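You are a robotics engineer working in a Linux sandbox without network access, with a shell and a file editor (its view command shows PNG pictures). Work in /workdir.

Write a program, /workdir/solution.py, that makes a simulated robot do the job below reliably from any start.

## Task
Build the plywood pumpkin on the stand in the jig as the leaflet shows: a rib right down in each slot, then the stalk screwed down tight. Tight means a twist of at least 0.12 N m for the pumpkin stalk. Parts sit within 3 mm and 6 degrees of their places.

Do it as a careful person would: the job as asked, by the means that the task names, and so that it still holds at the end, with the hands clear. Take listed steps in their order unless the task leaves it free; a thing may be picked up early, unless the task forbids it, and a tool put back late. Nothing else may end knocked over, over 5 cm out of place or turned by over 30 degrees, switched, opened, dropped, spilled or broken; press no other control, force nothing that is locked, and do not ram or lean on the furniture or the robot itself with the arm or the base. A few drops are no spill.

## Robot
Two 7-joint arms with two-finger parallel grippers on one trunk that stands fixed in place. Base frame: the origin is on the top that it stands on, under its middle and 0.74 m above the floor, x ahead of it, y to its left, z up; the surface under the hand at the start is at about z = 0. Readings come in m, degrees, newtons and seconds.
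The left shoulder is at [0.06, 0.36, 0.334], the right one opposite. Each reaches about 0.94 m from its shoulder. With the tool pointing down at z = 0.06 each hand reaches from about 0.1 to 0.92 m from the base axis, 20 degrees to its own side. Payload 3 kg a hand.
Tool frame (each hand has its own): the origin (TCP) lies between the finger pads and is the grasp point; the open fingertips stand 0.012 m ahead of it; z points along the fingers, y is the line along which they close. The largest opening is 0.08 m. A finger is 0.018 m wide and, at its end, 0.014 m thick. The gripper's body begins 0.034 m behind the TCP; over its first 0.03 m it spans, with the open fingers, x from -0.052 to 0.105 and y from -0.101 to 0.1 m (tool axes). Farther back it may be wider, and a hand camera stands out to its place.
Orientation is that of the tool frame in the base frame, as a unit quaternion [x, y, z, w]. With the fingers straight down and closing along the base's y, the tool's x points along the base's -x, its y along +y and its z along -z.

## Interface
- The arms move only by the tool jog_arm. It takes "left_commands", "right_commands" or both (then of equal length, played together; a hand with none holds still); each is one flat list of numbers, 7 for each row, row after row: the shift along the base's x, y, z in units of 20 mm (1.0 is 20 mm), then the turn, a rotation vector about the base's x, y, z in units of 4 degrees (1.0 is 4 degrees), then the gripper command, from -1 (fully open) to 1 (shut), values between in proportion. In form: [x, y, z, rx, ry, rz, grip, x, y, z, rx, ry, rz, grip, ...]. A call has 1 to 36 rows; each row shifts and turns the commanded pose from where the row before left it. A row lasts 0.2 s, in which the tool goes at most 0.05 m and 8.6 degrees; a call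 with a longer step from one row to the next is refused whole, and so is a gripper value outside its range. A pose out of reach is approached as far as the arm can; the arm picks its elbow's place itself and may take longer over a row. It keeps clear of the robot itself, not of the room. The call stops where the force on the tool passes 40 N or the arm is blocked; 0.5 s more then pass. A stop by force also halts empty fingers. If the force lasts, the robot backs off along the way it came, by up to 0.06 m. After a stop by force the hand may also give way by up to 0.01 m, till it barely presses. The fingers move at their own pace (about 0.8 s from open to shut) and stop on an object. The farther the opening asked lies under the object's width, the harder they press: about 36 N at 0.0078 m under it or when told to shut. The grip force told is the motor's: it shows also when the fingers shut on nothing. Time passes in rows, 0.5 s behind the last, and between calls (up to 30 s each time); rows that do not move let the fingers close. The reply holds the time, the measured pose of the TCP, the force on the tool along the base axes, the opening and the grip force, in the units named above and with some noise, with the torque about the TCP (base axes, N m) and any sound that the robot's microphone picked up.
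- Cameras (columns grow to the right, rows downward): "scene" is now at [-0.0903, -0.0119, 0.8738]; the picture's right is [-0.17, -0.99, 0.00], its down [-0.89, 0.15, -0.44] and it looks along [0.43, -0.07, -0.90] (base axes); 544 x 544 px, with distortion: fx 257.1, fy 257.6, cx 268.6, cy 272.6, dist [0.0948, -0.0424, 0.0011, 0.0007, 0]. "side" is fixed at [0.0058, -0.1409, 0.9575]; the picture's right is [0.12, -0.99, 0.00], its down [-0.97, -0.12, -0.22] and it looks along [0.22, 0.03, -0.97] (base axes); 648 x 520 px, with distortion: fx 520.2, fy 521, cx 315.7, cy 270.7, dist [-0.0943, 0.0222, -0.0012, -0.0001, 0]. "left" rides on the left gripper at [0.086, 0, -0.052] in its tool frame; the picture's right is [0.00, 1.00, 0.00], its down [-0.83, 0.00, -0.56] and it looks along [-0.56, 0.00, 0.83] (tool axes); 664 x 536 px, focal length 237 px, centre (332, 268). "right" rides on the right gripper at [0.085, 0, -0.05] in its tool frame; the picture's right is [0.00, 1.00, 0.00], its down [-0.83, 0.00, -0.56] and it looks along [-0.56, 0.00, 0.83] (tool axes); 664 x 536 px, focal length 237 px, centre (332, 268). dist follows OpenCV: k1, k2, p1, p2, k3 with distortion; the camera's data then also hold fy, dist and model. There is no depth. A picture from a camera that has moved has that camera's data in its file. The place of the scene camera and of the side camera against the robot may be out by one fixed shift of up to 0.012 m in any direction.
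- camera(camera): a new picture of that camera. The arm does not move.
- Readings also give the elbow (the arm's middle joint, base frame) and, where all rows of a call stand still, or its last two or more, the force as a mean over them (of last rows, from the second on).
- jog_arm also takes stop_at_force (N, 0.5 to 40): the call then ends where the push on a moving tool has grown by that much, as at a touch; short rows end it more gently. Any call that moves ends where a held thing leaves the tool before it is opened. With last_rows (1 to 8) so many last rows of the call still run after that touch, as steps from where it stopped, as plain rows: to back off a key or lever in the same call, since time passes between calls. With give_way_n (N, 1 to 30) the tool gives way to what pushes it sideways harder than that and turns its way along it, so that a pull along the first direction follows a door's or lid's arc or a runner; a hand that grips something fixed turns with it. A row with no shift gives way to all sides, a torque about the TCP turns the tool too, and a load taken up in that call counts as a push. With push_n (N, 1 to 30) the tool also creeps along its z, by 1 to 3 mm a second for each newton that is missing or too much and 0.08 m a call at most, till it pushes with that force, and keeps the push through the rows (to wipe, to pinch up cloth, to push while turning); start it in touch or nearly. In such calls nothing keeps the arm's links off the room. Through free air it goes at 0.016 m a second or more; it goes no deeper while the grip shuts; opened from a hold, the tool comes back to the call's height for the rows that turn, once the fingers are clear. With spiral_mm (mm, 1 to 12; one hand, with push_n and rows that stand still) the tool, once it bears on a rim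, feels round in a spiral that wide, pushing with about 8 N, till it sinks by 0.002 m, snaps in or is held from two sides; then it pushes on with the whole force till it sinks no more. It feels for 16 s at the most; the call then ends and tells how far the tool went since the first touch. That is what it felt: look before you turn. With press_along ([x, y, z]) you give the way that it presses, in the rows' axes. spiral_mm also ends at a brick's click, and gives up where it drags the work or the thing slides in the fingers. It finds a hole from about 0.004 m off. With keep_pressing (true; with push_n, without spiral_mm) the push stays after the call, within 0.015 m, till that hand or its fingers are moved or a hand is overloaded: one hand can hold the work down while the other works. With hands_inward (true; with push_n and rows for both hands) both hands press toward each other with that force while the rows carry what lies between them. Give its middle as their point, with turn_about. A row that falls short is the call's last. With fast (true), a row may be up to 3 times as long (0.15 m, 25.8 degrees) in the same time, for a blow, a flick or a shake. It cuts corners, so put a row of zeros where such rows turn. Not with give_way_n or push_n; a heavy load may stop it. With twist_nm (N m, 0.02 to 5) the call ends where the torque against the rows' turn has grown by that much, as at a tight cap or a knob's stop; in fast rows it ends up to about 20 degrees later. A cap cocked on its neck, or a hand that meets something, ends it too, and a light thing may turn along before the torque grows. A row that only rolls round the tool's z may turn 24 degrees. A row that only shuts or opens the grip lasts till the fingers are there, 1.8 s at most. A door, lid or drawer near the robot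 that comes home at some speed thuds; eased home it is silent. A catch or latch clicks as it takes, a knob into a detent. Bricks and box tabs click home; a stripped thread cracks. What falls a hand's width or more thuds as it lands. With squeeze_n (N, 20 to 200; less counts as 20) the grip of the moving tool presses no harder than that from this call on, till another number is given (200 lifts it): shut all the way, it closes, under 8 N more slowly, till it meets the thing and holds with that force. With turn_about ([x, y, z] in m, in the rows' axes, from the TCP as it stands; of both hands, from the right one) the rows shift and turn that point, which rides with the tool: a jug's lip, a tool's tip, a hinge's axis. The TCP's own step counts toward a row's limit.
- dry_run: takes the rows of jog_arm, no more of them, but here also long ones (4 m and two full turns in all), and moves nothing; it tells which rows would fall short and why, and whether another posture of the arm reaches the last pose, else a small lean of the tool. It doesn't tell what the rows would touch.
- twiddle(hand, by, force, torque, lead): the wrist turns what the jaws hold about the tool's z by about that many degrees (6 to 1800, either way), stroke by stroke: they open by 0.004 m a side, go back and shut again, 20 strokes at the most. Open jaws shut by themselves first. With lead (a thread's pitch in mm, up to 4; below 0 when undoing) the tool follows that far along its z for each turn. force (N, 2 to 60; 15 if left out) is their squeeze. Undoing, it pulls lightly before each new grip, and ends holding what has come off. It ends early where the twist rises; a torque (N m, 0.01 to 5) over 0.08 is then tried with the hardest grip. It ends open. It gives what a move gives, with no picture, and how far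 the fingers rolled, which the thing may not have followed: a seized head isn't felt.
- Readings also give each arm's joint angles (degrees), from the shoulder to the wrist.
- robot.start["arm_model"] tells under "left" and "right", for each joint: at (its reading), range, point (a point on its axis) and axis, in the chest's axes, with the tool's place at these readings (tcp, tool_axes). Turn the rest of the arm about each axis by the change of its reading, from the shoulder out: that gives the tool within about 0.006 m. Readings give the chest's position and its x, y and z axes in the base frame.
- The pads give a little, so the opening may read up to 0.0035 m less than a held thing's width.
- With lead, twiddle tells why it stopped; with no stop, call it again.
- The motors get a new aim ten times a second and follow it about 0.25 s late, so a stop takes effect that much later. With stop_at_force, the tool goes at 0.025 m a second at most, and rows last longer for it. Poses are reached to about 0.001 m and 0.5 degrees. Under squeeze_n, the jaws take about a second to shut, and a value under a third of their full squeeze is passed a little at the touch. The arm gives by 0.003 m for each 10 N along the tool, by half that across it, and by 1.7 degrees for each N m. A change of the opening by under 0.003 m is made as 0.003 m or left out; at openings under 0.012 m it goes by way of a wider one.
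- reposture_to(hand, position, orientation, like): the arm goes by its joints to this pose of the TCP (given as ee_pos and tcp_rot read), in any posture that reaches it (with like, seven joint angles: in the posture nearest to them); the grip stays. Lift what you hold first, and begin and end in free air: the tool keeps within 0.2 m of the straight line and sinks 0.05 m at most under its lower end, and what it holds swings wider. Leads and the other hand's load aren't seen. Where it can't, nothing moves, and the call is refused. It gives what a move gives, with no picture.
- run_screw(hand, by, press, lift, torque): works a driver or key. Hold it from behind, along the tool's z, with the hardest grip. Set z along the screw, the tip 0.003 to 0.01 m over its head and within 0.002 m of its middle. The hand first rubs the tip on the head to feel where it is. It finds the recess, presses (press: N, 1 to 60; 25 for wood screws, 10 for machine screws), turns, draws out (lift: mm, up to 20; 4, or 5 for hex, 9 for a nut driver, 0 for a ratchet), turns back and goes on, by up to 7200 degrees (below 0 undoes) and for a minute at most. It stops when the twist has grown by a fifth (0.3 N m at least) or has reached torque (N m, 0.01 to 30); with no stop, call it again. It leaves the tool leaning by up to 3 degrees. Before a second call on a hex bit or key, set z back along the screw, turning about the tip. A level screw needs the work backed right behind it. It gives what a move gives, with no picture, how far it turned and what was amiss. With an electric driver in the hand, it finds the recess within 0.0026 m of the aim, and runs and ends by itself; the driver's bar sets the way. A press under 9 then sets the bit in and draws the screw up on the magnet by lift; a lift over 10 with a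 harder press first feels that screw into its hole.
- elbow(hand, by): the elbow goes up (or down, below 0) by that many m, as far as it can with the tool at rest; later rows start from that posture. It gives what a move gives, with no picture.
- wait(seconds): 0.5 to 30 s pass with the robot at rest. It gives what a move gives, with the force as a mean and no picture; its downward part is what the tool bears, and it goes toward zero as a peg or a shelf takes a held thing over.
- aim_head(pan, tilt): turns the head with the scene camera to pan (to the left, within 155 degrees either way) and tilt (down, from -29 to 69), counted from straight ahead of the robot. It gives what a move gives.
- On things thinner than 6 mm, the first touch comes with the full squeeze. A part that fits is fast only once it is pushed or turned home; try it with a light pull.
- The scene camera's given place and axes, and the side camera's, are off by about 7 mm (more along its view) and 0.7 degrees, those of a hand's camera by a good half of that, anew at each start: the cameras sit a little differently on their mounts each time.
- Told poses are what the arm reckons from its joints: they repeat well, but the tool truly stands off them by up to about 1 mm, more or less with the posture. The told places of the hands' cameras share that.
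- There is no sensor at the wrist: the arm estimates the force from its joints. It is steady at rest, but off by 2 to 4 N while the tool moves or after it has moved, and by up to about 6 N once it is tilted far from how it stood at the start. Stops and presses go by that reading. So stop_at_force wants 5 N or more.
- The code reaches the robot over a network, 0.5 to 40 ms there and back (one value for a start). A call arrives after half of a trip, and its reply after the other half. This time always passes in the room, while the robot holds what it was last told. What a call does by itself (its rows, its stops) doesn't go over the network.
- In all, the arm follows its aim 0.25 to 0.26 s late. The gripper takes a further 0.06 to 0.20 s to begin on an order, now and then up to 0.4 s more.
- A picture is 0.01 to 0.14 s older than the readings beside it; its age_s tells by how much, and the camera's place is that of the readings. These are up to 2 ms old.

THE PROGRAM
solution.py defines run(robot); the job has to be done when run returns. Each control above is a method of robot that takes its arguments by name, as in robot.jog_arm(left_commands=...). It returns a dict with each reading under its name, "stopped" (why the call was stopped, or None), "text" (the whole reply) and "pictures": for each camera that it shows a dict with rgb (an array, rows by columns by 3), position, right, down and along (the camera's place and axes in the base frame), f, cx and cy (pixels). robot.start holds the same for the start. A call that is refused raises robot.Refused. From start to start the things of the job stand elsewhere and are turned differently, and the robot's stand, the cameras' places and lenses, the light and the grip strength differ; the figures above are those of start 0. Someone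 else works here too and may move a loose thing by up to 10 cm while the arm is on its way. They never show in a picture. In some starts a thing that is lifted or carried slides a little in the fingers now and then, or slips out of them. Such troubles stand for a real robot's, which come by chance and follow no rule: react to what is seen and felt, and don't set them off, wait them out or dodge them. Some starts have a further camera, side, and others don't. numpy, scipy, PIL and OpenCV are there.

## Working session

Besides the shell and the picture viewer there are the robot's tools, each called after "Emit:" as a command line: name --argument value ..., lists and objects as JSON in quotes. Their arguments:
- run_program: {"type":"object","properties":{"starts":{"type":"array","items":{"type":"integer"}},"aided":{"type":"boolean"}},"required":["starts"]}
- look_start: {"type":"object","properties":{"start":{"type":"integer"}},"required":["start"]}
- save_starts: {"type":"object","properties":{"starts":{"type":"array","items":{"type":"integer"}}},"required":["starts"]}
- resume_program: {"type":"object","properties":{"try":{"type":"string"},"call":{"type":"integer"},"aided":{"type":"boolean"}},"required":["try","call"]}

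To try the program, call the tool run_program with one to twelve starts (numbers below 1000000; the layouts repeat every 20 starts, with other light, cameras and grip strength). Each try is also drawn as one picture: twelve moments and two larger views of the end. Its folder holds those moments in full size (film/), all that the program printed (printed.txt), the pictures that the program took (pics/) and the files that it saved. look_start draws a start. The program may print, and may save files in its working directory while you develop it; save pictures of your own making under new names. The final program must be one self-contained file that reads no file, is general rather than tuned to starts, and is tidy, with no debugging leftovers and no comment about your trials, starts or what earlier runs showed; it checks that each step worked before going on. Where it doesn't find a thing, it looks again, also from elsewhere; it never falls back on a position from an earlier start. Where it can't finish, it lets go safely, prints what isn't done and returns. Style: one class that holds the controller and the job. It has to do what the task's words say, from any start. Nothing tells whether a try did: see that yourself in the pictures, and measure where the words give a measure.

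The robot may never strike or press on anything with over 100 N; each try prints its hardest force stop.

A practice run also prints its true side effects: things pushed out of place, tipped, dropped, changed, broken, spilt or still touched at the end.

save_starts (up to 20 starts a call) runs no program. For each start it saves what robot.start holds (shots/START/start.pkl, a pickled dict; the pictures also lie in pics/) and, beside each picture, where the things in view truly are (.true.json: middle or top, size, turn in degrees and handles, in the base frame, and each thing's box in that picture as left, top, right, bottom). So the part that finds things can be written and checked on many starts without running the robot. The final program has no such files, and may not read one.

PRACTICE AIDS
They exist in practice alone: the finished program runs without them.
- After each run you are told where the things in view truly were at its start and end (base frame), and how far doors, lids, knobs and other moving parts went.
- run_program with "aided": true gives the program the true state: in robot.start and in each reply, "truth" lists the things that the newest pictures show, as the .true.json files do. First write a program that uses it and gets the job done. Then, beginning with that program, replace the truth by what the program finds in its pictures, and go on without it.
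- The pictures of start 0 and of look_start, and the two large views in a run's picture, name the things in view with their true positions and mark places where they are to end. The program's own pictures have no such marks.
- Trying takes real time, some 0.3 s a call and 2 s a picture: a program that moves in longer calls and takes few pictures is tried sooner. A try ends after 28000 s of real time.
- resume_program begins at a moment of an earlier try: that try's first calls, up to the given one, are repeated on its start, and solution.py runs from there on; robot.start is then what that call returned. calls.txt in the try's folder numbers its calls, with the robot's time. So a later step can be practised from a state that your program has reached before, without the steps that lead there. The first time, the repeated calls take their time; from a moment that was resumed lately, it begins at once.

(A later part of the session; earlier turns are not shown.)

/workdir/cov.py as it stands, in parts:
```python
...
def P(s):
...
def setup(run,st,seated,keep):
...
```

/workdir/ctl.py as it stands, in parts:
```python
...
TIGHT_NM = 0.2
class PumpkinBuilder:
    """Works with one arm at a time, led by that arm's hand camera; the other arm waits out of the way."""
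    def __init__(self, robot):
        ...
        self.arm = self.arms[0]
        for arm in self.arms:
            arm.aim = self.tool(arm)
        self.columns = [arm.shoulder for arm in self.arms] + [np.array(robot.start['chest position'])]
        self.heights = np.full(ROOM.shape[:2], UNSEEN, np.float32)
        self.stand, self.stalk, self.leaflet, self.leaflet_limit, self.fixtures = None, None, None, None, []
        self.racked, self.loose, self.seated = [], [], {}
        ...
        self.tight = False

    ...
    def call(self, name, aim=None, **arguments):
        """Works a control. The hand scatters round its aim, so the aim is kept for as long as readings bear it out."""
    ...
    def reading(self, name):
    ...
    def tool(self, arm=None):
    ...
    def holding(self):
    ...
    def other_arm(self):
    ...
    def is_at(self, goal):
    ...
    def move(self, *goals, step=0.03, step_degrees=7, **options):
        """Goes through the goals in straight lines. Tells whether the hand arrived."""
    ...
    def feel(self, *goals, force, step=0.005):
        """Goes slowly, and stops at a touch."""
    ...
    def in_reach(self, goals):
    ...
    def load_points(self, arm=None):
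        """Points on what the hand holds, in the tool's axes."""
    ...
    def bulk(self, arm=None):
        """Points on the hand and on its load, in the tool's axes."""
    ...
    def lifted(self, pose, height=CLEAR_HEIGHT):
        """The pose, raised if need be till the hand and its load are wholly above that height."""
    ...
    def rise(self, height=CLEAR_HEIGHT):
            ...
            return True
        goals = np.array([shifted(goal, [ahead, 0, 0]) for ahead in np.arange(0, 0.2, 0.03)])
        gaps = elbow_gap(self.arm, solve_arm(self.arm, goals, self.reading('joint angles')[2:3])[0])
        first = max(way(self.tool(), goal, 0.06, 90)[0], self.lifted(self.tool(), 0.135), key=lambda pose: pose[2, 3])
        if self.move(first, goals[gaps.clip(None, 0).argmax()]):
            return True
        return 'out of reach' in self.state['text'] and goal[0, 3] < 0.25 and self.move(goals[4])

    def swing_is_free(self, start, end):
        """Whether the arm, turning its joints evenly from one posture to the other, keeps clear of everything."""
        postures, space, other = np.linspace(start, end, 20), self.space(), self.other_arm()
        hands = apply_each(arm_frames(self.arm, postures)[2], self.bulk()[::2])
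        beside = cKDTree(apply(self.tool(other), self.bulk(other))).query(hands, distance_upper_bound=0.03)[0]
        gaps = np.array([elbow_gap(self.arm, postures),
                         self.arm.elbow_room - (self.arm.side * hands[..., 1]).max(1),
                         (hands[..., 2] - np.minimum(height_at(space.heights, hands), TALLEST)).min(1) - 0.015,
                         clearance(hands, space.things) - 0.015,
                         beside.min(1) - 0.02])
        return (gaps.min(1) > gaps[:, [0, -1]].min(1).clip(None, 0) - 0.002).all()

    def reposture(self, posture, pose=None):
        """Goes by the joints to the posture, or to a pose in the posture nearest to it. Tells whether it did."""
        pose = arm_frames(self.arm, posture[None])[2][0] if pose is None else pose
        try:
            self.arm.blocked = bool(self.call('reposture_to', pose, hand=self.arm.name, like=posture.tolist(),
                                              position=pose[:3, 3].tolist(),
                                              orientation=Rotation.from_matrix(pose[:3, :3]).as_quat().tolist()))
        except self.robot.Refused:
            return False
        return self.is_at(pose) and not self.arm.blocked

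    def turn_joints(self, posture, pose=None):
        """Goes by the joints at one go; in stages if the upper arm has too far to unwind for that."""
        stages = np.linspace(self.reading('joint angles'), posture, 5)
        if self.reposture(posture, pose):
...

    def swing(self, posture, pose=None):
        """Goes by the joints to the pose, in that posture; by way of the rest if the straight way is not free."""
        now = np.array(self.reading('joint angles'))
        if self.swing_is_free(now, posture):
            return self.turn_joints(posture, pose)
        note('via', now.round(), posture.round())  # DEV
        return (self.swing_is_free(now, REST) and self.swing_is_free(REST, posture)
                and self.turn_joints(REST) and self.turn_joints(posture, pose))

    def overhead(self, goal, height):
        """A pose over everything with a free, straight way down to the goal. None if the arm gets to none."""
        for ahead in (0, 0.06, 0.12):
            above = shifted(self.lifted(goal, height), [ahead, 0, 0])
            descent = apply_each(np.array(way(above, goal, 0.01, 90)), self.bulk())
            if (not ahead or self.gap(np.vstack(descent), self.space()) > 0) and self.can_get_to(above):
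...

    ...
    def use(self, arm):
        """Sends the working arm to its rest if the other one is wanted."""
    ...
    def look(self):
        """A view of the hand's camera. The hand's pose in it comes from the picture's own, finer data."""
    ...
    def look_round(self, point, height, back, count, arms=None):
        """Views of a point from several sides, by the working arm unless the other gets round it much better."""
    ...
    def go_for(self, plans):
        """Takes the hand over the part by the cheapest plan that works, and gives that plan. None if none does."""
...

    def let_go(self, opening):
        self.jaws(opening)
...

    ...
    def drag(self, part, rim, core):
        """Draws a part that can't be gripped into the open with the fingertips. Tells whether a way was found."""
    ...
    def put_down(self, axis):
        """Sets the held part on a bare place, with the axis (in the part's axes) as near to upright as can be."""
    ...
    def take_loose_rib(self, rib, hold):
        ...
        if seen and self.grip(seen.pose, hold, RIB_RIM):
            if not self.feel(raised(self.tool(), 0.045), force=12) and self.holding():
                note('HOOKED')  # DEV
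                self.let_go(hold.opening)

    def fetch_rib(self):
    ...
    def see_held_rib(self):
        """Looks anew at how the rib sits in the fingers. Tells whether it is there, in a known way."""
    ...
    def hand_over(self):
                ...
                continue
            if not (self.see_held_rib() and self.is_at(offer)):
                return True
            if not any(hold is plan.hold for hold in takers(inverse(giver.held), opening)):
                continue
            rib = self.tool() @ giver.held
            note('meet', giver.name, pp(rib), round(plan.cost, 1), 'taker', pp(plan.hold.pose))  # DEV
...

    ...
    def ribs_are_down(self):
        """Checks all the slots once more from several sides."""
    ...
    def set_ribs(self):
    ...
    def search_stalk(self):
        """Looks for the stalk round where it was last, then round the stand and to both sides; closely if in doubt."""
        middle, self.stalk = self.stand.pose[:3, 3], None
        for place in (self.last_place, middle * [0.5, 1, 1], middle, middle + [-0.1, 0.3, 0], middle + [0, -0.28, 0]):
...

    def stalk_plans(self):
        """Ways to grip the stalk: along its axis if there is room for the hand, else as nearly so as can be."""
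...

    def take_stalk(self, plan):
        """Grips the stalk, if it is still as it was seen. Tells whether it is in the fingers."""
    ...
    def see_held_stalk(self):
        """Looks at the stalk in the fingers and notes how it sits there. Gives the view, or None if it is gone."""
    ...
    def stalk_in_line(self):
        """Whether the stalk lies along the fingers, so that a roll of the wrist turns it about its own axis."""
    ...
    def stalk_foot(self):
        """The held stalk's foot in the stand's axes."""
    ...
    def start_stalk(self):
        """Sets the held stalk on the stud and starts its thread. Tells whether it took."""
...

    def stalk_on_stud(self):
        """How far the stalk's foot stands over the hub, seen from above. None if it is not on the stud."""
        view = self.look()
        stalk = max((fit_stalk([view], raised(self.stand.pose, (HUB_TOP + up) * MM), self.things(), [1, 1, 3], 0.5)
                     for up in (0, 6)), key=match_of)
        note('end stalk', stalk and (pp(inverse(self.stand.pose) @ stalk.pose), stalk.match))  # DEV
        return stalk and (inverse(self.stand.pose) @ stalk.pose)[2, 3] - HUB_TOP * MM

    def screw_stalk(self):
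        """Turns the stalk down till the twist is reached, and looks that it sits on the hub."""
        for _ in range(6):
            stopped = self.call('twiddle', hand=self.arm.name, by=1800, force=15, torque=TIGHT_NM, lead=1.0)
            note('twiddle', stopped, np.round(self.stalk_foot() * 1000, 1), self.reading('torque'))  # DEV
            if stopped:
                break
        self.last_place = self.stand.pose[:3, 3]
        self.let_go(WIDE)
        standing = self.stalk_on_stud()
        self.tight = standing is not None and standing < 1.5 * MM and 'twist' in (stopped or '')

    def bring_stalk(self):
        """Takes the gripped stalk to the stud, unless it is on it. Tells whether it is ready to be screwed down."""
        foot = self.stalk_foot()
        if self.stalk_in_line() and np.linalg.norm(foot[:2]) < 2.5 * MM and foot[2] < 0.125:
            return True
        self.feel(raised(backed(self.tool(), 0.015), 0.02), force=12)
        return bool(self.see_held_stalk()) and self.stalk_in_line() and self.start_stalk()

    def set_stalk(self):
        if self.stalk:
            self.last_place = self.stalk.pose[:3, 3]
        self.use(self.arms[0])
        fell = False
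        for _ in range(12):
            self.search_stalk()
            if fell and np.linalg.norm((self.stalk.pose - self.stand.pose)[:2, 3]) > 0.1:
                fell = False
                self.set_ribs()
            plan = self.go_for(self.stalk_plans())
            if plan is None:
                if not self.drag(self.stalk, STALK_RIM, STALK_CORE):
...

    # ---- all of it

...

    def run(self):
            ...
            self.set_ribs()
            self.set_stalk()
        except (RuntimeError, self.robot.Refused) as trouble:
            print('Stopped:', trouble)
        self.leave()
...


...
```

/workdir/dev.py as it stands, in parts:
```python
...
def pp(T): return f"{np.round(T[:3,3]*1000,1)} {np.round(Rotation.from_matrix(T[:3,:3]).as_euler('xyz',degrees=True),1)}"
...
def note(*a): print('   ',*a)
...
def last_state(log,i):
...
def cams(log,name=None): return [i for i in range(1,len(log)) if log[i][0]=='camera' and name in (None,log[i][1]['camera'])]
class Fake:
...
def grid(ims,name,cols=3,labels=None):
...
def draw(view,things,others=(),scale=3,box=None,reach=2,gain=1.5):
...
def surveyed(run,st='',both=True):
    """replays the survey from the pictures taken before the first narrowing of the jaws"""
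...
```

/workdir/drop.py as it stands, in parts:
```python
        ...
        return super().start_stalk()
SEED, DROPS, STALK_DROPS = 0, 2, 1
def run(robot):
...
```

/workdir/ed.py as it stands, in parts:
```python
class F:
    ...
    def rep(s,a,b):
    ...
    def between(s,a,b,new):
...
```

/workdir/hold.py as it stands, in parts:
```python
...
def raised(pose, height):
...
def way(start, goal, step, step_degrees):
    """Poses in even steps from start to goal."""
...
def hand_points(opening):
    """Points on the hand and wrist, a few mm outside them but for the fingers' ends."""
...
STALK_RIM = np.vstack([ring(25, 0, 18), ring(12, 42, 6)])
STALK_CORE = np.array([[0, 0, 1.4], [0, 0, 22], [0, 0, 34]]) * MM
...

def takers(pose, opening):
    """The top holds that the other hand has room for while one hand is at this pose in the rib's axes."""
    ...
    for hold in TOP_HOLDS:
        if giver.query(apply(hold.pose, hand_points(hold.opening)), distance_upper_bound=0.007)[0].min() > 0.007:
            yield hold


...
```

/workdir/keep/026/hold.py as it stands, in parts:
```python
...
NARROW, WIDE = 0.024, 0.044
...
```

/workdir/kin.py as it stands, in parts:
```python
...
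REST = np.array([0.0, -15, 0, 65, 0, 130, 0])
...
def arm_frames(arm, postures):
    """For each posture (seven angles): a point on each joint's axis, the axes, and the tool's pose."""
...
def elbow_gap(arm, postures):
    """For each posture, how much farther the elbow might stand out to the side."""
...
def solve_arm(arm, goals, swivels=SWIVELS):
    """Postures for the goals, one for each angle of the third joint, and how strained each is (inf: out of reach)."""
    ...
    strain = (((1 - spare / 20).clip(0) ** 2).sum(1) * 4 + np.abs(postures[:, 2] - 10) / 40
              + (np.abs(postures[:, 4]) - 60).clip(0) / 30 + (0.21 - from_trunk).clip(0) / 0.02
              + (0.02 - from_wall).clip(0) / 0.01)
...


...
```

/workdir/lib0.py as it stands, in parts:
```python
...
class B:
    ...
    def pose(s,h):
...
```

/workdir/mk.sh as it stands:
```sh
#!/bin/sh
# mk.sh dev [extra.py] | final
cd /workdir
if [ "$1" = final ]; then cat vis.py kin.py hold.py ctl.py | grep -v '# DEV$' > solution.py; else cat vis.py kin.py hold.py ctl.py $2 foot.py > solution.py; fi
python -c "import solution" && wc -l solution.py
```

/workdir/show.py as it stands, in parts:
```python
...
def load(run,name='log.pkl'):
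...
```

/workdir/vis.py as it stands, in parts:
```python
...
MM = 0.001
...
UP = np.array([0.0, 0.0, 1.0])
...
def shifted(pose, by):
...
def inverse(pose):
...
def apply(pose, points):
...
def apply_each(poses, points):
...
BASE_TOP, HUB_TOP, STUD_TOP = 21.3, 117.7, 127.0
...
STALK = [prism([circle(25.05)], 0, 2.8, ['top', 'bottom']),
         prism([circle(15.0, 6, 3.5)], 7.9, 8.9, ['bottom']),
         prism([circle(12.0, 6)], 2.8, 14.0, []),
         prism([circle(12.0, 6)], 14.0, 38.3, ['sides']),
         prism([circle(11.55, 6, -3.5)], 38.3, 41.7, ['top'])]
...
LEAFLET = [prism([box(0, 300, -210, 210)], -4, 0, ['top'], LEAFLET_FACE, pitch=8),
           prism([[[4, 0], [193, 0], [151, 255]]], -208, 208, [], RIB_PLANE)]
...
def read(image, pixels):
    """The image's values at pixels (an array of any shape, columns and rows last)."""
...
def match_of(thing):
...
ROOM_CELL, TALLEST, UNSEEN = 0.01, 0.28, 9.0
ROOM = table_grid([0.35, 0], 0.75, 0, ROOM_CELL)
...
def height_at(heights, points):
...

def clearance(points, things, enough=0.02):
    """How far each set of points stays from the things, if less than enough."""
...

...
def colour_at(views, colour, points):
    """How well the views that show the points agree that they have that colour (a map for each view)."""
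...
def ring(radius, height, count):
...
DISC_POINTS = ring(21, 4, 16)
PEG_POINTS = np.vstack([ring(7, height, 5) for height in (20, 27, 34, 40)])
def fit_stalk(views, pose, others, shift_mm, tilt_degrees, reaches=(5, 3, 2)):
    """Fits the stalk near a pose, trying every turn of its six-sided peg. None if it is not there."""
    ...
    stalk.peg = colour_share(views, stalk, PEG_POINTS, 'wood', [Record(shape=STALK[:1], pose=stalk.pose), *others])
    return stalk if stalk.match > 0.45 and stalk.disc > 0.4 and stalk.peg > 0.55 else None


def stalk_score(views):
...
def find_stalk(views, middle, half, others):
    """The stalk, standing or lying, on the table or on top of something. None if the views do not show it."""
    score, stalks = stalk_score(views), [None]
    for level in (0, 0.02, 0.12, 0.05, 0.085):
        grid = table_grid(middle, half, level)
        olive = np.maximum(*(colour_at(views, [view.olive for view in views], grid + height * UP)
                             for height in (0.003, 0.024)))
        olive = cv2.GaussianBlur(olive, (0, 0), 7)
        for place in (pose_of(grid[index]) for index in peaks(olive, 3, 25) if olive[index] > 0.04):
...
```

```bash
cd /workdir && cat ed.py && cat > e1.py <<'E'
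from ed import F
v=F('vis.py')
v.rep('''def clearance(points, things, enough=0.02):''','''def table_depth(heights):
    """How far ahead the bare table was seen to go."""
    return np.sort((ROOM[..., 0] * (heights == 0)).max(0))[-8]


def clearance(points, things, enough=0.02):''')
v.rep('''    score, stalks = stalk_score(views), [None]
''','''    score, stalks, printed = stalk_score(views), [None], [other for other in others if other.shape is LEAFLET]
''')
v.rep('''        olive = np.maximum(*(colour_at(views, [view.olive for view in views], grid + height * UP)
                             for height in (0.003, 0.024)))
''','''        olive = np.maximum(*(colour_at(views, [view.olive for view in views], points)
                             * (clearance(points[..., None, :], printed, 0.1) > level / 2)
                             for points in (grid + 0.003 * UP, grid + 0.024 * UP)))
''')
k=F('kin.py')
k.rep("+ (np.abs(postures[:, 4]) - 60).clip(0) / 30 +","+ ((np.abs(postures[:, 4]) - 60).clip(0) / 25) ** 2 +")
h=F('hold.py')
h.rep("def takers(pose, opening):","def takers(pose, opening, room=0.007):")
h.rep("distance_upper_bound=0.007)[0].min() > 0.007:","distance_upper_bound=room)[0].min() > room:")
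c=F('ctl.py')
c.rep('''        self.heights = np.full(ROOM.shape[:2], UNSEEN, np.float32)
''','''        self.heights, self.room_ahead = np.full(ROOM.shape[:2], UNSEEN, np.float32), 0.63
''')
c.between('''        goals = np.array([shifted(goal, [ahead, 0, 0]) for ahead in np.arange(0, 0.2, 0.03)])''','''    def reposture(self''','''        goals = np.array([shifted(goal, [ahead, 0, 0]) for ahead in np.arange(0, 0.2, 0.03)])
        gaps = np.minimum(elbow_gap(self.arm, solve_arm(self.arm, goals, self.reading('joint angles')[2:3])[0][:, 0]),
                          self.room_ahead - apply_each(goals, self.bulk())[..., 0].max(1))
        top, clear = goals[gaps.clip(None, 0).argmax()], self.lifted(self.tool(), 0.135)
        twisted = abs(self.reading('joint angles')[4]) > 80  # straight moves would then swing the elbow out
        if twisted and self.move(clear) and self.in_reach([top]):
            note('TWISTED')  # DEV
            if self.reposture(np.array(self.reading('joint angles')), top):
                return True
        if self.move(max(way(self.tool(), goal, 0.06, 90)[0], clear, key=lambda pose: pose[2, 3]), top):
            return True
        return 'out of reach' in self.state['text'] and goal[0, 3] < 0.25 and self.move(goals[4])

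    def swing_is_free(self, *stops):
        """Whether the arm, turning its joints evenly from each posture to the next, keeps clear of everything."""
        postures = np.vstack([np.linspace(start, end, 20) for start, end in zip(stops, stops[1:])])
        space, other = self.space(), self.other_arm()
        hands = apply_each(arm_frames(self.arm, postures)[2], self.bulk()[::2])
        beside = cKDTree(apply(self.tool(other), self.bulk(other))).query(hands, distance_upper_bound=0.03)[0]
        gaps = np.array([elbow_gap(self.arm, postures),
                         self.arm.elbow_room - (self.arm.side * hands[..., 1]).max(1),
                         self.room_ahead - hands[..., 0].max(1),
                         (hands[..., 2] - np.minimum(height_at(space.heights, hands), TALLEST)).min(1) - 0.015,
                         clearance(hands, space.things) - 0.015,
                         beside.min(1) - 0.02])
        return (gaps.min(1) > gaps[:, [0, -1]].min(1).clip(None, 0) - 0.002).all()

    def route(self, start, end):
        """The postures on a free way to the end: straight, or with the upper arm drawn back. None if there is none."""
        detours = [[(start + end) / 2 - [0, back, 0, 0, 0, 0, 0], end] for back in (10, 20, 30)]
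        return next((stops for stops in [[end], *detours] if self.swing_is_free(start, *stops)), None)

''')
c.between('''    def swing(self, posture, pose=None):''','''    def overhead(self''','''    def swing(self, posture, pose=None):
        """Goes by the joints to the pose, in that posture; by way of the rest if there is no straighter way."""
        for stops in ([posture], [REST, posture]):
            stops = [np.array(self.reading('joint angles')), *stops]
            routes = [self.route(start, end) for start, end in zip(stops, stops[1:])]
            (len(stops) > 2 or routes[0] is None or len(routes[0]) > 1) and note('via', [r and len(r) for r in routes], stops[0].round(), posture.round())  # DEV
            if all(routes):
                if all(map(self.turn_joints, sum(routes, [])[:-1])) and self.turn_joints(posture, pose):
                    return True
                if self.arm.blocked:
                    break
        return False

''')
c.rep('''        for arm in self.arms:
            arm.elbow_room = max(''','''        self.room_ahead = max(self.room_ahead, table_depth(self.heights) - 0.01)
        for arm in self.arms:
            arm.elbow_room = max(''')
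c.rep('''    def let_go(self, opening):''','''    def lift_out(self):
        """Lifts a gripped part, having drawn it aside if something hangs over it. Tells whether it came free."""
        start, things = self.tool(), self.things()
        points = apply(start, np.vstack([hand_points(NARROW)[::3], self.load_points()]))

        def cost(aside):
            steps = np.vstack([np.linspace(0, aside, 6)[1:], aside + np.arange(0.01, 0.13, 0.01)[:, None] * UP])
            return (0.003 - clearance(points + steps[:, None], things, 0.003)).sum() + np.linalg.norm(aside[:2]) / 10

        aside = min(np.vstack([0.008 * UP, *(ring(radius, 8, 12) for radius in (12, 25, 40))]), key=cost)
        aside[:2].any() and note('ASIDE', np.round(aside * 1000))  # DEV
        return self.feel(shifted(start, aside), shifted(start, aside + 0.035 * UP), force=12)

    def let_go(self, opening):''')
c.rep('''            if not self.feel(raised(self.tool(), 0.045), force=12) and self.holding():
                note('HOOKED')  # DEV
                self.let_go(hold.opening)
''','''            if not self.lift_out() and self.holding():
                note('HOOKED')  # DEV
                self.let_go(hold.opening)
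''')
c.rep('''            if not (self.see_held_rib() and self.is_at(offer)):
                return True
            if not any(hold is plan.hold for hold in takers(inverse(giver.held), opening)):
                continue
''','''            if not (self.see_held_rib() and self.is_at(offer)
                    and any(hold is plan.hold for hold in takers(inverse(giver.held), opening, 0.004))):
                return True
''')
c.between('''        middle, self.stalk = self.stand.pose[:3, 3], None''','''    def stalk_plans''','''        middle, self.stalk, found = self.stand.pose[:3, 3], None, []
        for place in (self.last_place, middle * [0.5, 1, 1], middle, middle + [-0.1, 0.3, 0], middle + [0, -0.28, 0]):
            views = self.look_round(place, 0.28, 0.08, 3)
            found.append(find_stalk(views, place, 0.35, self.things()) if views else None)
            if 0 < match_of(found[-1]) < 0.8:
                spot = found[-1].pose[:3, 3]
                near = self.look_round(spot, 0.17 + spot[2] / 2, 0.05, 3)
                found.append(find_stalk((near + views)[:3], spot, 0.06, self.things()))
            if max(map(match_of, found)) > 0.62:
                break
        self.stalk = max(found, key=match_of)
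        if not self.stalk:
            raise RuntimeError('the stalk was not found')
        note('stalk at', pp(self.stalk.pose), round(self.stalk.match, 2))  # DEV

''')
c.between('''    def stalk_on_stud(self):''','''    # ---- all of it''','''    def stalk_on_stud(self):
        """The stalk as it is seen on the stud from above. None if it is not there."""
        view = self.look()
        stalk = max((fit_stalk([view], raised(self.stand.pose, (HUB_TOP + up) * MM), self.things(), [1, 1, 3], 0.5)
                     for up in (0, 6)), key=match_of)
        note('end stalk', stalk and (pp(inverse(self.stand.pose) @ stalk.pose), stalk.match))  # DEV
        return stalk

    def screw_stalk(self):
        """Turns the stalk down till the twist is reached, and looks that it sits on the hub."""
        for _ in range(6):
            stopped = self.call('twiddle', hand=self.arm.name, by=1800, force=15, torque=TIGHT_NM, lead=1.0)
            note('twiddle', stopped, np.round(self.stalk_foot() * 1000, 1), self.reading('torque'))  # DEV
            if stopped:
                break
        self.last_place = self.stand.pose[:3, 3]
        self.let_go(WIDE)
        self.stalk = self.stalk_on_stud()
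        down = self.stalk and (inverse(self.stand.pose) @ self.stalk.pose)[2, 3] < (HUB_TOP + 1.5) * MM
        self.tight = bool(down) and 'twist' in (stopped or '')

    def bring_stalk(self, ribs_in_doubt):
        """Takes the gripped stalk to the stud, unless it is on it. Tells whether it is ready to be screwed down."""
        foot = self.stalk_foot()
        if self.stalk_in_line() and np.linalg.norm(foot[:2]) < 2.5 * MM and foot[2] < 0.125:
            return True
        self.lift_out()
        return bool(self.see_held_stalk()) and self.stalk_in_line() and not ribs_in_doubt and self.start_stalk()

    def set_stalk(self):
        """A stalk that has fallen or lies close to the ribs is first set aside, and the ribs are checked again."""
        if self.stalk:
            self.last_place = self.stalk.pose[:3, 3]
        self.use(self.arms[0])
        ribs_in_doubt = False
        for _ in range(12):
            self.search_stalk()
            close = np.linalg.norm((self.stalk.pose - self.stand.pose)[:2, 3]) < 0.13
            if ribs_in_doubt and not close:
                self.set_ribs()
            ribs_in_doubt, plan = close, self.go_for(self.stalk_plans())
            if plan is None:
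                if not self.drag(self.stalk, STALK_RIM, STALK_CORE):
                    raise RuntimeError('the stalk cannot be gripped where it lies')
                continue
            self.tried.append(plan)
            if self.take_stalk(plan) and self.bring_stalk(ribs_in_doubt):
                self.screw_stalk()
                if self.tight:
                    return
            elif self.holding():
                self.put_down(UP)
            if self.arm.held is not None:
                self.last_place, ribs_in_doubt = self.tool()[:3, 3], True
                note('LOST stalk', np.round(self.last_place, 3))  # DEV
                self.let_go(WIDE)
        raise RuntimeError('the stalk would not go on')

''')
c.rep('''            self.set_stalk()
        except''','''            self.set_stalk()
            self.ribs_are_down()
        except''')
E
python e1.py && ./mk.sh dev && grep -n "def rise" -A22 ctl.py
```

```text
class F:
    def __init__(s,n): s.n=n; s.s=open(n).read()
    def rep(s,a,b):
        assert s.s.count(a)==1,(s.s.count(a),a); s.s=s.s.replace(a,b); open(s.n,'w').write(s.s)
    def between(s,a,b,new):
        i=s.s.index(a); j=s.s.index(b,i); s.s=s.s[:i]+new+s.s[j:]; open(s.n,'w').write(s.s)
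2128 solution.py
124:    def rise(self, height=CLEAR_HEIGHT):
125-        """Goes straight up, but also forward if the elbow would else swing out to the side or the trunk is near."""
126-        goal = self.lifted(self.tool(), height)
127-        if self.is_at(goal):
128-            return True
129-        goals = np.array([shifted(goal, [ahead, 0, 0]) for ahead in np.arange(0, 0.2, 0.03)])
130-        gaps = np.minimum(elbow_gap(self.arm, solve_arm(self.arm, goals, self.reading('joint angles')[2:3])[0][:, 0]),
131-                          self.room_ahead - apply_each(goals, self.bulk())[..., 0].max(1))
132-        top, clear = goals[gaps.clip(None, 0).argmax()], self.lifted(self.tool(), 0.135)
133-        twisted = abs(self.reading('joint angles')[4]) > 80  # straight moves would then swing the elbow out
134-        if twisted and self.move(clear) and self.in_reach([top]):
135-            note('TWISTED')  # DEV
136-            if self.reposture(np.array(self.reading('joint angles')), top):
137-                return True
138-        if self.move(max(way(self.tool(), goal, 0.06, 90)[0], clear, key=lambda pose: pose[2, 3]), top):
139-            return True
140-        return 'out of reach' in self.state['text'] and goal[0, 3] < 0.25 and self.move(goals[4])
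141-
142-    def swing_is_free(self, *stops):
143-        """Whether the arm, turning its joints evenly from each posture to the next, keeps clear of everything."""
144-        postures = np.vstack([np.linspace(start, end, 20) for start, end in zip(stops, stops[1:])])
145-        space, other = self.space(), self.other_arm()
146-        hands = apply_each(arm_frames(self.arm, postures)[2], self.bulk()[::2])
```

```bash
cd /workdir && ls shots && cat > t40.py <<'E'
exec(open('dev.py').read())
note=lambda *a:None
for st in range(20):
    try: start=pickle.load(open(f'shots/{st}/start.pkl','rb'))
    except Exception as e: continue
    b=PumpkinBuilder(Fake(start,[None])); out=[]
    for b.arm in b.arms:
        goal=b.lifted(b.tool(),0.35)
        goals = np.array([shifted(goal, [ahead, 0, 0]) for ahead in np.arange(0, 0.2, 0.03)])
        e=elbow_gap(b.arm, solve_arm(b.arm, goals, b.reading('joint angles')[2:3])[0][:, 0]); r=b.room_ahead - apply_each(goals, b.bulk())[..., 0].max(1)
        out.append((np.round(b.tool()[:3,3],2).tolist(),e.clip(None,0).argmax(),np.minimum(e,r).clip(None,0).argmax(),round(r[0],3),round(e[0],3)))
    print(st,out)
E
python t40.py; cat > t41.py <<'E'
exec(open('dev.py').read())
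note=lambda *a:None
for run,st in [('030','88'),('030','73'),('030','99'),('030','80')]:
    b,L=surveyed(run,st); b.racked=[]; b.stalk=None
    for room in (b.room_ahead,0.63):
        b.room_ahead=room; out=[]
        for i in range(2,len(L)):
            n,k,r=L[i]
            if n=='reposture_to':
                try: b.state=last_state(L,i-1)
                except Exception: b.state=b.robot.start
                b.arm=b.arms[k['hand']=='right']
                R=b.route(np.array(b.reading('joint angles')),np.array(r[k['hand']+'_joint angles']))
                if not R or len(R)>1: out.append((i,k['hand'][0],R and round(((np.array(b.reading('joint angles'))+R[1])/2-R[0])[1])))
        print(st,round(room,3),out,flush=True)
E
python t41.py
```

```text
0
1
10
11
12
13
14
15
16
17
18
19
2
3
4
5
6
7
8
9
0 [([0.48, 0.03, 0.26], 0, 0, 0.09, 0.071), ([0.35, -0.33, 0.36], 0, 0, 0.221, 0.022)]
1 [([0.56, 0.04, 0.27], 0, 0, 0.016, 0.088), ([0.5, -0.35, 0.34], 0, 0, 0.079, 0.019)]
2 [([0.6, -0.01, 0.32], 0, 0, -0.03, 0.125), ([0.42, -0.42, 0.35], 0, 0, 0.153, 0.035)]
3 [([0.61, 0.12, 0.3], 0, 0, -0.034, 0.073), ([0.51, -0.42, 0.27], 0, 0, 0.062, 0.024)]
4 [([0.67, 0.01, 0.25], 0, 0, -0.097, 0.14), ([0.49, -0.4, 0.31], 0, 0, 0.088, 0.028)]
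5 [([0.68, 0.01, 0.27], 0, 0, -0.102, 0.134), ([0.38, -0.41, 0.27], 0, 0, 0.194, 0.065)]
6 [([0.55, 0.1, 0.25], 0, 0, 0.023, 0.066), ([0.44, -0.33, 0.25], 0, 0, 0.132, 0.022)]
7 [([0.67, 0.05, 0.26], 0, 0, -0.096, 0.114), ([0.52, -0.42, 0.25], 0, 0, 0.052, 0.022)]
8 [([0.61, 0.03, 0.28], 0, 0, -0.034, 0.107), ([0.4, -0.39, 0.26], 0, 0, 0.174, 0.052)]
9 [([0.53, 0.0, 0.34], 0, 0, 0.048, 0.096), ([0.41, -0.41, 0.35], 0, 0, 0.164, 0.036)]
10 [([0.66, 0.03, 0.28], 0, 0, -0.089, 0.119), ([0.42, -0.37, 0.34], 0, 0, 0.152, 0.018)]
11 [([0.61, 0.07, 0.28], 0, 0, -0.032, 0.089), ([0.5, -0.44, 0.31], 0, 0, 0.076, 0.025)]
12 [([0.69, 0.05, 0.29], 0, 0, -0.121, 0.122), ([0.4, -0.34, 0.31], 0, 0, 0.171, 0.025)]
13 [([0.61, -0.04, 0.27], 0, 0, -0.032, 0.141), ([0.4, -0.38, 0.34], 0, 0, 0.172, 0.025)]
14 [([0.59, 0.07, 0.34], 0, 0, -0.015, 0.084), ([0.37, -0.42, 0.3], 0, 0, 0.199, 0.052)]
15 [([0.56, 0.0, 0.34], 0, 0, 0.019, 0.106), ([0.52, -0.38, 0.35], 0, 0, 0.05, 0.023)]
16 [([0.53, 0.09, 0.3], 0, 0, 0.043, 0.064), ([0.46, -0.35, 0.32], 0, 0, 0.113, 0.023)]
17 [([0.57, 0.09, 0.28], 0, 0, 0.004, 0.071), ([0.55, -0.43, 0.27], 0, 0, 0.028, 0.018)]
18 [([0.6, 0.07, 0.28], 0, 0, -0.028, 0.087), ([0.47, -0.4, 0.35], 0, 0, 0.103, 0.027)]
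19 [([0.52, 0.0, 0.28], 0, 0, 0.053, 0.097), ([0.32, -0.46, 0.31], 6, 6, 0.254, -0.057)]
88 0.68 [(367, 'l', 10)]
88 0.63 [(157, 'l', 20), (366, 'l', 10), (367, 'l', None), (372, 'l', None), (413, 'l', 10)]
73 0.67 [(158, 'l', 10)]
73 0.63 [(158, 'l', 20), (273, 'l', 10), (292, 'l', 10)]
99 0.72 []
99 0.63 [(186, 'l', 20), (338, 'l', 20)]
80 0.71 []
80 0.63 [(180, 'l', 20), (315, 'l', 20)]
```

```bash
cd /workdir && cat > t42.py <<'E'
from cov import *
b,L=setup('031','start10',[30,90,150,210,270,330],lambda r:False)
b.stalk=None
V=[view(b,i) for i in cams(L) if 505<i<520]
print([i for i in cams(L) if 505<i<520])
s=find_stalk(V,np.array([0.344,-0.147,0.214]),0.35,b.things()); print(s and (pp(s.pose),s.match))
grid([draw(v,[Record(shape=STALK,pose=P('[ 286.6 -195.4 14.6] [-32.4 14.3 117.4]'))],b.things(),scale=400) for v in V],'a')
b.state=L[675][2]; b.arm=b.arms[0]; b.arm.held=inverse(b.tool())@P('[ 286.6 -195.4 14.6] [-32.4 14.3 117.4]'); b.arm.rim=STALK_RIM
b.feel=lambda *g,**k: print([pp(x) for x in g])
t=time.time(); b.lift_out(); print(time.time()-t)
E
python t42.py
```

```text
    survey 10 [-1.5  2.5 -3.2] [-0.   0.1 -0.2] [ 365.  -135.2    0. ] [-0.  0. -0.] [0.9, 0.95, 0.95, 0.93, 0.94, 0.96, 0.96] [ 239.  -207.6   -0.5] [  0.   -0.  -21.8] ('[ 502.4 -201.1    0.3] [-0.1 -0.1 -6.7]', 0.95) [0.64, 0.49]
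[510, 515]
None
    ASIDE [-25.   0.   8.]
['[ 244.2 -197.    47.2] [-149.6    6.5 -115.3]', '[ 244.2 -197.    82.2] [-149.6    6.5 -115.3]']
0.5615279674530029
```

```bash
cd /workdir && sed -i 's/505<i<520/505<i<521/g' t42.py && python t42.py | tail -5
```

```text
[510, 515, 520]
('[ 285.1 -196.    16.6] [-159.9   33.5 -138.2]', 0.7040203446835517)
    ASIDE [-25.   0.   8.]
['[ 244.2 -197.    47.2] [-149.6    6.5 -115.3]', '[ 244.2 -197.    82.2] [-149.6    6.5 -115.3]']
0.5486209392547607
```

View /workdir/v/a.png

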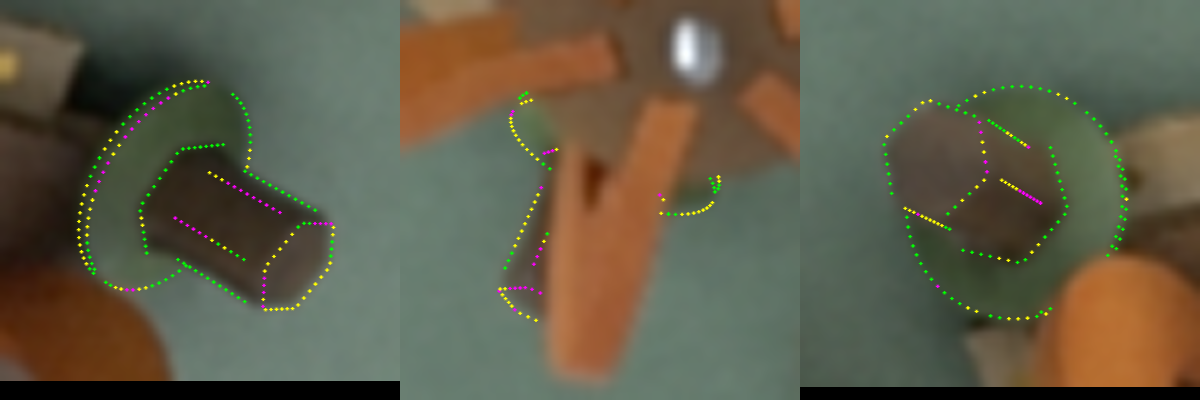

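```bash
cd /workdir && cat > e2.py <<'E'
from ed import F
v=F('vis.py')
v.rep('''    return stalk if stalk.match > 0.45 and stalk.disc > 0.4 and stalk.peg > 0.55 else None
''','''    sunk = apply(stalk.pose, np.vstack([DISC_POINTS, PEG_POINTS]))[:, 2].min() < -0.004
    return stalk if stalk.match > 0.45 and stalk.disc > 0.4 and stalk.peg > 0.55 and not sunk else None
''')
E
python e2.py && python t42.py | tail -4 && sed -i 's/^SEED, DROPS, STALK_DROPS = 0, 2, 1/SEED, DROPS, STALK_DROPS = 0, 2, 1/' drop.py && ./mk.sh dev drop.py
```

```text
None
    ASIDE [-25.   0.   8.]
['[ 244.2 -197.    47.2] [-149.6    6.5 -115.3]', '[ 244.2 -197.    82.2] [-149.6    6.5 -115.3]']
0.5463223457336426
2173 solution.py
```

Emit:
run_program --starts '[8,10,13,9,11,12]' --aided true

```text
start 8: the program ran to its end; ended at 1081 s after 822 calls; force stops 0; side effects: none; picture: runs/032_start8/film.png
truly, at the start (base frame, m): pumpkin rib middle [0.25, 0.051, 0.067], turned 90.0 degrees; pumpkin rib middle [0.315, 0.051, 0.067], turned 90.0 degrees; pumpkin rib middle [0.38, 0.051, 0.067], turned 90.0 degrees; pumpkin rib middle [0.25, -0.321, 0.067], turned -90.0 degrees; pumpkin rib middle [0.315, -0.321, 0.067], turned -90.0 degrees; pumpkin rib middle [0.38, -0.321, 0.067], turned -90.0 degrees; pumpkin stalk middle [0.067, -0.179, 0.021], turned 42.0 degrees; pumpkin leaflet middle [0.542, -0.126, 0.133], turned -86.0 degrees; slotted oak stand middle [0.315, -0.135, 0.064], turned -90.0 degrees; bow-tie wedge middle [0.345, 0.2, 0.007], turned -20.0 degrees
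truly, at the end (base frame, m): pumpkin rib middle [0.316, -0.085, 0.067], turned 89.0 degrees; pumpkin rib middle [0.359, -0.111, 0.067], turned 29.0 degrees; pumpkin rib middle [0.272, -0.109, 0.067], turned 149.0 degrees; pumpkin rib middle [0.271, -0.159, 0.067], turned -151.0 degrees; pumpkin rib middle [0.314, -0.185, 0.067], turned -91.0 degrees; pumpkin rib middle [0.358, -0.161, 0.067], turned -31.0 degrees; pumpkin stalk middle [0.315, -0.135, 0.139], turned -129.0 degrees
Done: six ribs are down in their slots and the stalk is tight.
-0.3881 DROP LOST FOUND LAYDOWN FOUND STAGES DROP LOST FOUND NOGRIP FOUND ASIDE LAYDOWN FOUND STAGES DROPSTALK LOST pecks 6

start 10: the program ran to its end; ended at 1138 s after 869 calls; force stops 0; side effects: none; picture: runs/032_start10/film.png
truly, at the start (base frame, m): pumpkin rib middle [0.3, 0.051, 0.067], turned 90.0 degrees; pumpkin rib middle [0.365, 0.051, 0.067], turned 90.0 degrees; pumpkin rib middle [0.43, 0.051, 0.067], turned 90.0 degrees; pumpkin rib middle [0.3, -0.321, 0.067], turned -90.0 degrees; pumpkin rib middle [0.365, -0.321, 0.067], turned -90.0 degrees; pumpkin rib middle [0.43, -0.321, 0.067], turned -90.0 degrees; pumpkin stalk middle [0.239, -0.207, 0.021], turned 163.0 degrees; pumpkin leaflet middle [0.598, -0.212, 0.133], turned -97.0 degrees; slotted oak stand middle [0.365, -0.135, 0.064], turned -90.0 degrees; bow-tie wedge middle [0.395, 0.2, 0.007], turned -20.0 degrees
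truly, at the end (base frame, m): pumpkin rib middle [0.321, -0.11, 0.067], turned 150.0 degrees; pumpkin rib middle [0.364, -0.085, 0.067], turned 90.0 degrees; pumpkin rib middle [0.408, -0.11, 0.067], turned 30.0 degrees; pumpkin rib middle [0.321, -0.161, 0.067], turned -150.0 degrees; pumpkin rib middle [0.365, -0.186, 0.067], turned -90.0 degrees; pumpkin rib middle [0.408, -0.16, 0.067], turned -29.0 degrees; pumpkin stalk middle [0.365, -0.135, 0.139], turned -20.0 degrees
Done: six ribs are down in their slots and the stalk is tight.
-0.3831 DROP LOST FOUND TWISTED DROP LOST FOUND LAYDOWN FOUND DROPSTALK LOST LOST DRAG STALK STALK pecks 11

start 13: the program ran to its end; ended at 921 s after 654 calls; force stops 0; side effects: none; picture: runs/032_start13/film.png
truly, at the start (base frame, m): pumpkin rib middle [0.25, 0.051, 0.067], turned 90.0 degrees; pumpkin rib middle [0.315, 0.051, 0.067], turned 90.0 degrees; pumpkin rib middle [0.38, 0.051, 0.067], turned 90.0 degrees; pumpkin rib middle [0.25, -0.321, 0.067], turned -90.0 degrees; pumpkin rib middle [0.315, -0.321, 0.067], turned -90.0 degrees; pumpkin rib middle [0.38, -0.321, 0.067], turned -90.0 degrees; pumpkin stalk middle [0.163, -0.212, 0.021], turned 121.0 degrees; pumpkin leaflet middle [0.526, -0.142, 0.133], turned -93.0 degrees; slotted oak stand middle [0.315, -0.135, 0.064], turned -90.0 degrees; bow-tie wedge middle [0.345, 0.2, 0.007], turned -20.0 degrees
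truly, at the end (base frame, m): pumpkin rib middle [0.315, -0.085, 0.067], turned 90.0 degrees; pumpkin rib middle [0.272, -0.11, 0.067], turned 151.0 degrees; pumpkin rib middle [0.359, -0.11, 0.067], turned 30.0 degrees; pumpkin rib middle [0.316, -0.185, 0.067], turned -89.0 degrees; pumpkin rib middle [0.272, -0.16, 0.067], turned -149.0 degrees; pumpkin rib middle [0.359, -0.16, 0.067], turned -29.0 degrees; pumpkin stalk middle [0.315, -0.135, 0.139], turned 52.0 degrees
Done: six ribs are down in their slots and the stalk is tight.
-0.4108 DROP LOST FOUND ASIDE PUTBACK SHOWN DROP LOST FOUND ASIDE TWISTED DROPSTALK LOST ASIDE STALK LOST pecks 6

start 9: the program ran to its end; ended at 822 s after 586 calls; force stops 0; side effects: none; picture: runs/032_start9/film.png
truly, at the start (base frame, m): pumpkin rib middle [0.3, 0.051, 0.067], turned 90.0 degrees; pumpkin rib middle [0.365, 0.051, 0.067], turned 90.0 degrees; pumpkin rib middle [0.43, 0.051, 0.067], turned 90.0 degrees; pumpkin rib middle [0.3, -0.321, 0.067], turned -90.0 degrees; pumpkin rib middle [0.365, -0.321, 0.067], turned -90.0 degrees; pumpkin rib middle [0.43, -0.321, 0.067], turned -90.0 degrees; pumpkin stalk middle [0.173, -0.221, 0.021], turned 138.0 degrees; pumpkin leaflet middle [0.569, -0.096, 0.133], turned -88.0 degrees; slotted oak stand middle [0.365, -0.135, 0.064], turned -90.0 degrees; bow-tie wedge middle [0.395, 0.2, 0.007], turned -20.0 degrees; bow-tie wedge middle [0.325, 0.2, 0.007], turned -120.0 degrees
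truly, at the end (base frame, m): pumpkin rib middle [0.322, -0.11, 0.067], turned 150.0 degrees; pumpkin rib middle [0.365, -0.085, 0.067], turned 90.0 degrees; pumpkin rib middle [0.409, -0.11, 0.067], turned 30.0 degrees; pumpkin rib middle [0.322, -0.161, 0.067], turned -149.0 degrees; pumpkin rib middle [0.365, -0.186, 0.067], turned -90.0 degrees; pumpkin rib middle [0.409, -0.161, 0.067], turned -30.0 degrees; pumpkin stalk middle [0.365, -0.135, 0.139], turned -100.0 degrees
Done: six ribs are down in their slots and the stalk is tight.
-0.375 DROP LOST FOUND ASIDE DROP LOST FOUND DROPSTALK LOST ASIDE STALK pecks 8

start 11: the program ran to its end; ended at 914 s after 652 calls; force stops 0; side effects: none; picture: runs/032_start11/film.png
truly, at the start (base frame, m): pumpkin rib middle [0.3, 0.051, 0.067], turned 90.0 degrees; pumpkin rib middle [0.365, 0.051, 0.067], turned 90.0 degrees; pumpkin rib middle [0.43, 0.051, 0.067], turned 90.0 degrees; pumpkin rib middle [0.3, -0.321, 0.067], turned -90.0 degrees; pumpkin rib middle [0.365, -0.321, 0.067], turned -90.0 degrees; pumpkin rib middle [0.43, -0.321, 0.067], turned -90.0 degrees; pumpkin stalk middle [0.141, -0.166, 0.021], turned 18.0 degrees; pumpkin leaflet middle [0.587, -0.071, 0.133], turned -85.0 degrees; bow-tie wedge middle [0.395, 0.2, 0.007], turned -20.0 degrees; slotted oak stand middle [0.365, -0.135, 0.064], turned -90.0 degrees; bow-tie wedge middle [0.325, 0.2, 0.007], turned -120.0 degrees; grooved frame rail middle [0.36, 0.27, 0.011], turned 0.0 degrees
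truly, at the end (base frame, m): pumpkin rib middle [0.322, -0.109, 0.067], turned 150.0 degrees; pumpkin rib middle [0.365, -0.085, 0.067], turned 90.0 degrees; pumpkin rib middle [0.408, -0.11, 0.067], turned 30.0 degrees; pumpkin rib middle [0.364, -0.185, 0.067], turned -91.0 degrees; pumpkin rib middle [0.321, -0.16, 0.067], turned -150.0 degrees; pumpkin rib middle [0.408, -0.16, 0.067], turned -30.0 degrees; pumpkin stalk middle [0.365, -0.135, 0.139], turned 22.0 degrees
Done: six ribs are down in their slots and the stalk is tight.
-0.387 DROP LOST FOUND LAYDOWN FOUND DROP LOST FOUND ASIDE LAYDOWN FOUND DROPSTALK LOST pecks 15

start 12: the program ran to its end; ended at 965 s after 775 calls; force stops 0; side effects: pk base was pushed out of place; picture: runs/032_start12/film.png
truly, at the start (base frame, m): pumpkin rib middle [0.3, 0.051, 0.067], turned 90.0 degrees; pumpkin rib middle [0.365, 0.051, 0.067], turned 90.0 degrees; pumpkin rib middle [0.43, 0.051, 0.067], turned 90.0 degrees; pumpkin rib middle [0.3, -0.321, 0.067], turned -90.0 degrees; pumpkin rib middle [0.365, -0.321, 0.067], turned -90.0 degrees; pumpkin rib middle [0.43, -0.321, 0.067], turned -90.0 degrees; pumpkin stalk middle [0.181, -0.117, 0.021], turned 103.0 degrees; pumpkin leaflet middle [0.594, -0.03, 0.133], turned -87.0 degrees; slotted oak stand middle [0.365, -0.135, 0.064], turned -90.0 degrees; bow-tie wedge middle [0.395, 0.2, 0.007], turned -20.0 degrees
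truly, at the end (base frame, m): pumpkin rib middle [0.178, 0.224, 0.067], turned 141.0 degrees; pumpkin rib middle [0.322, -0.066, 0.014], turned -114.0 degrees; pumpkin rib middle [0.258, 0.162, 0.067], turned -37.0 degrees; pumpkin rib middle [0.225, 0.242, 0.067], turned 82.0 degrees; pumpkin rib middle [0.171, 0.174, 0.067], turned -158.0 degrees; pumpkin rib middle [0.211, 0.143, 0.067], turned -98.0 degrees; pumpkin stalk middle [0.159, -0.149, 0.021], turned -85.0 degrees
Stopped: the stand has left its place
Not done: 2 slots are without a rib; the stalk is not screwed down tight.
-0.381 DROP LOST FOUND ASIDE DROP LOST FOUND ASIDE LAYDOWN FOUND DROPSTALK LOST LOST ASIDE STALK FOUND SHOWN LAYDOWN FOUND BACKOFF pecks 17
```

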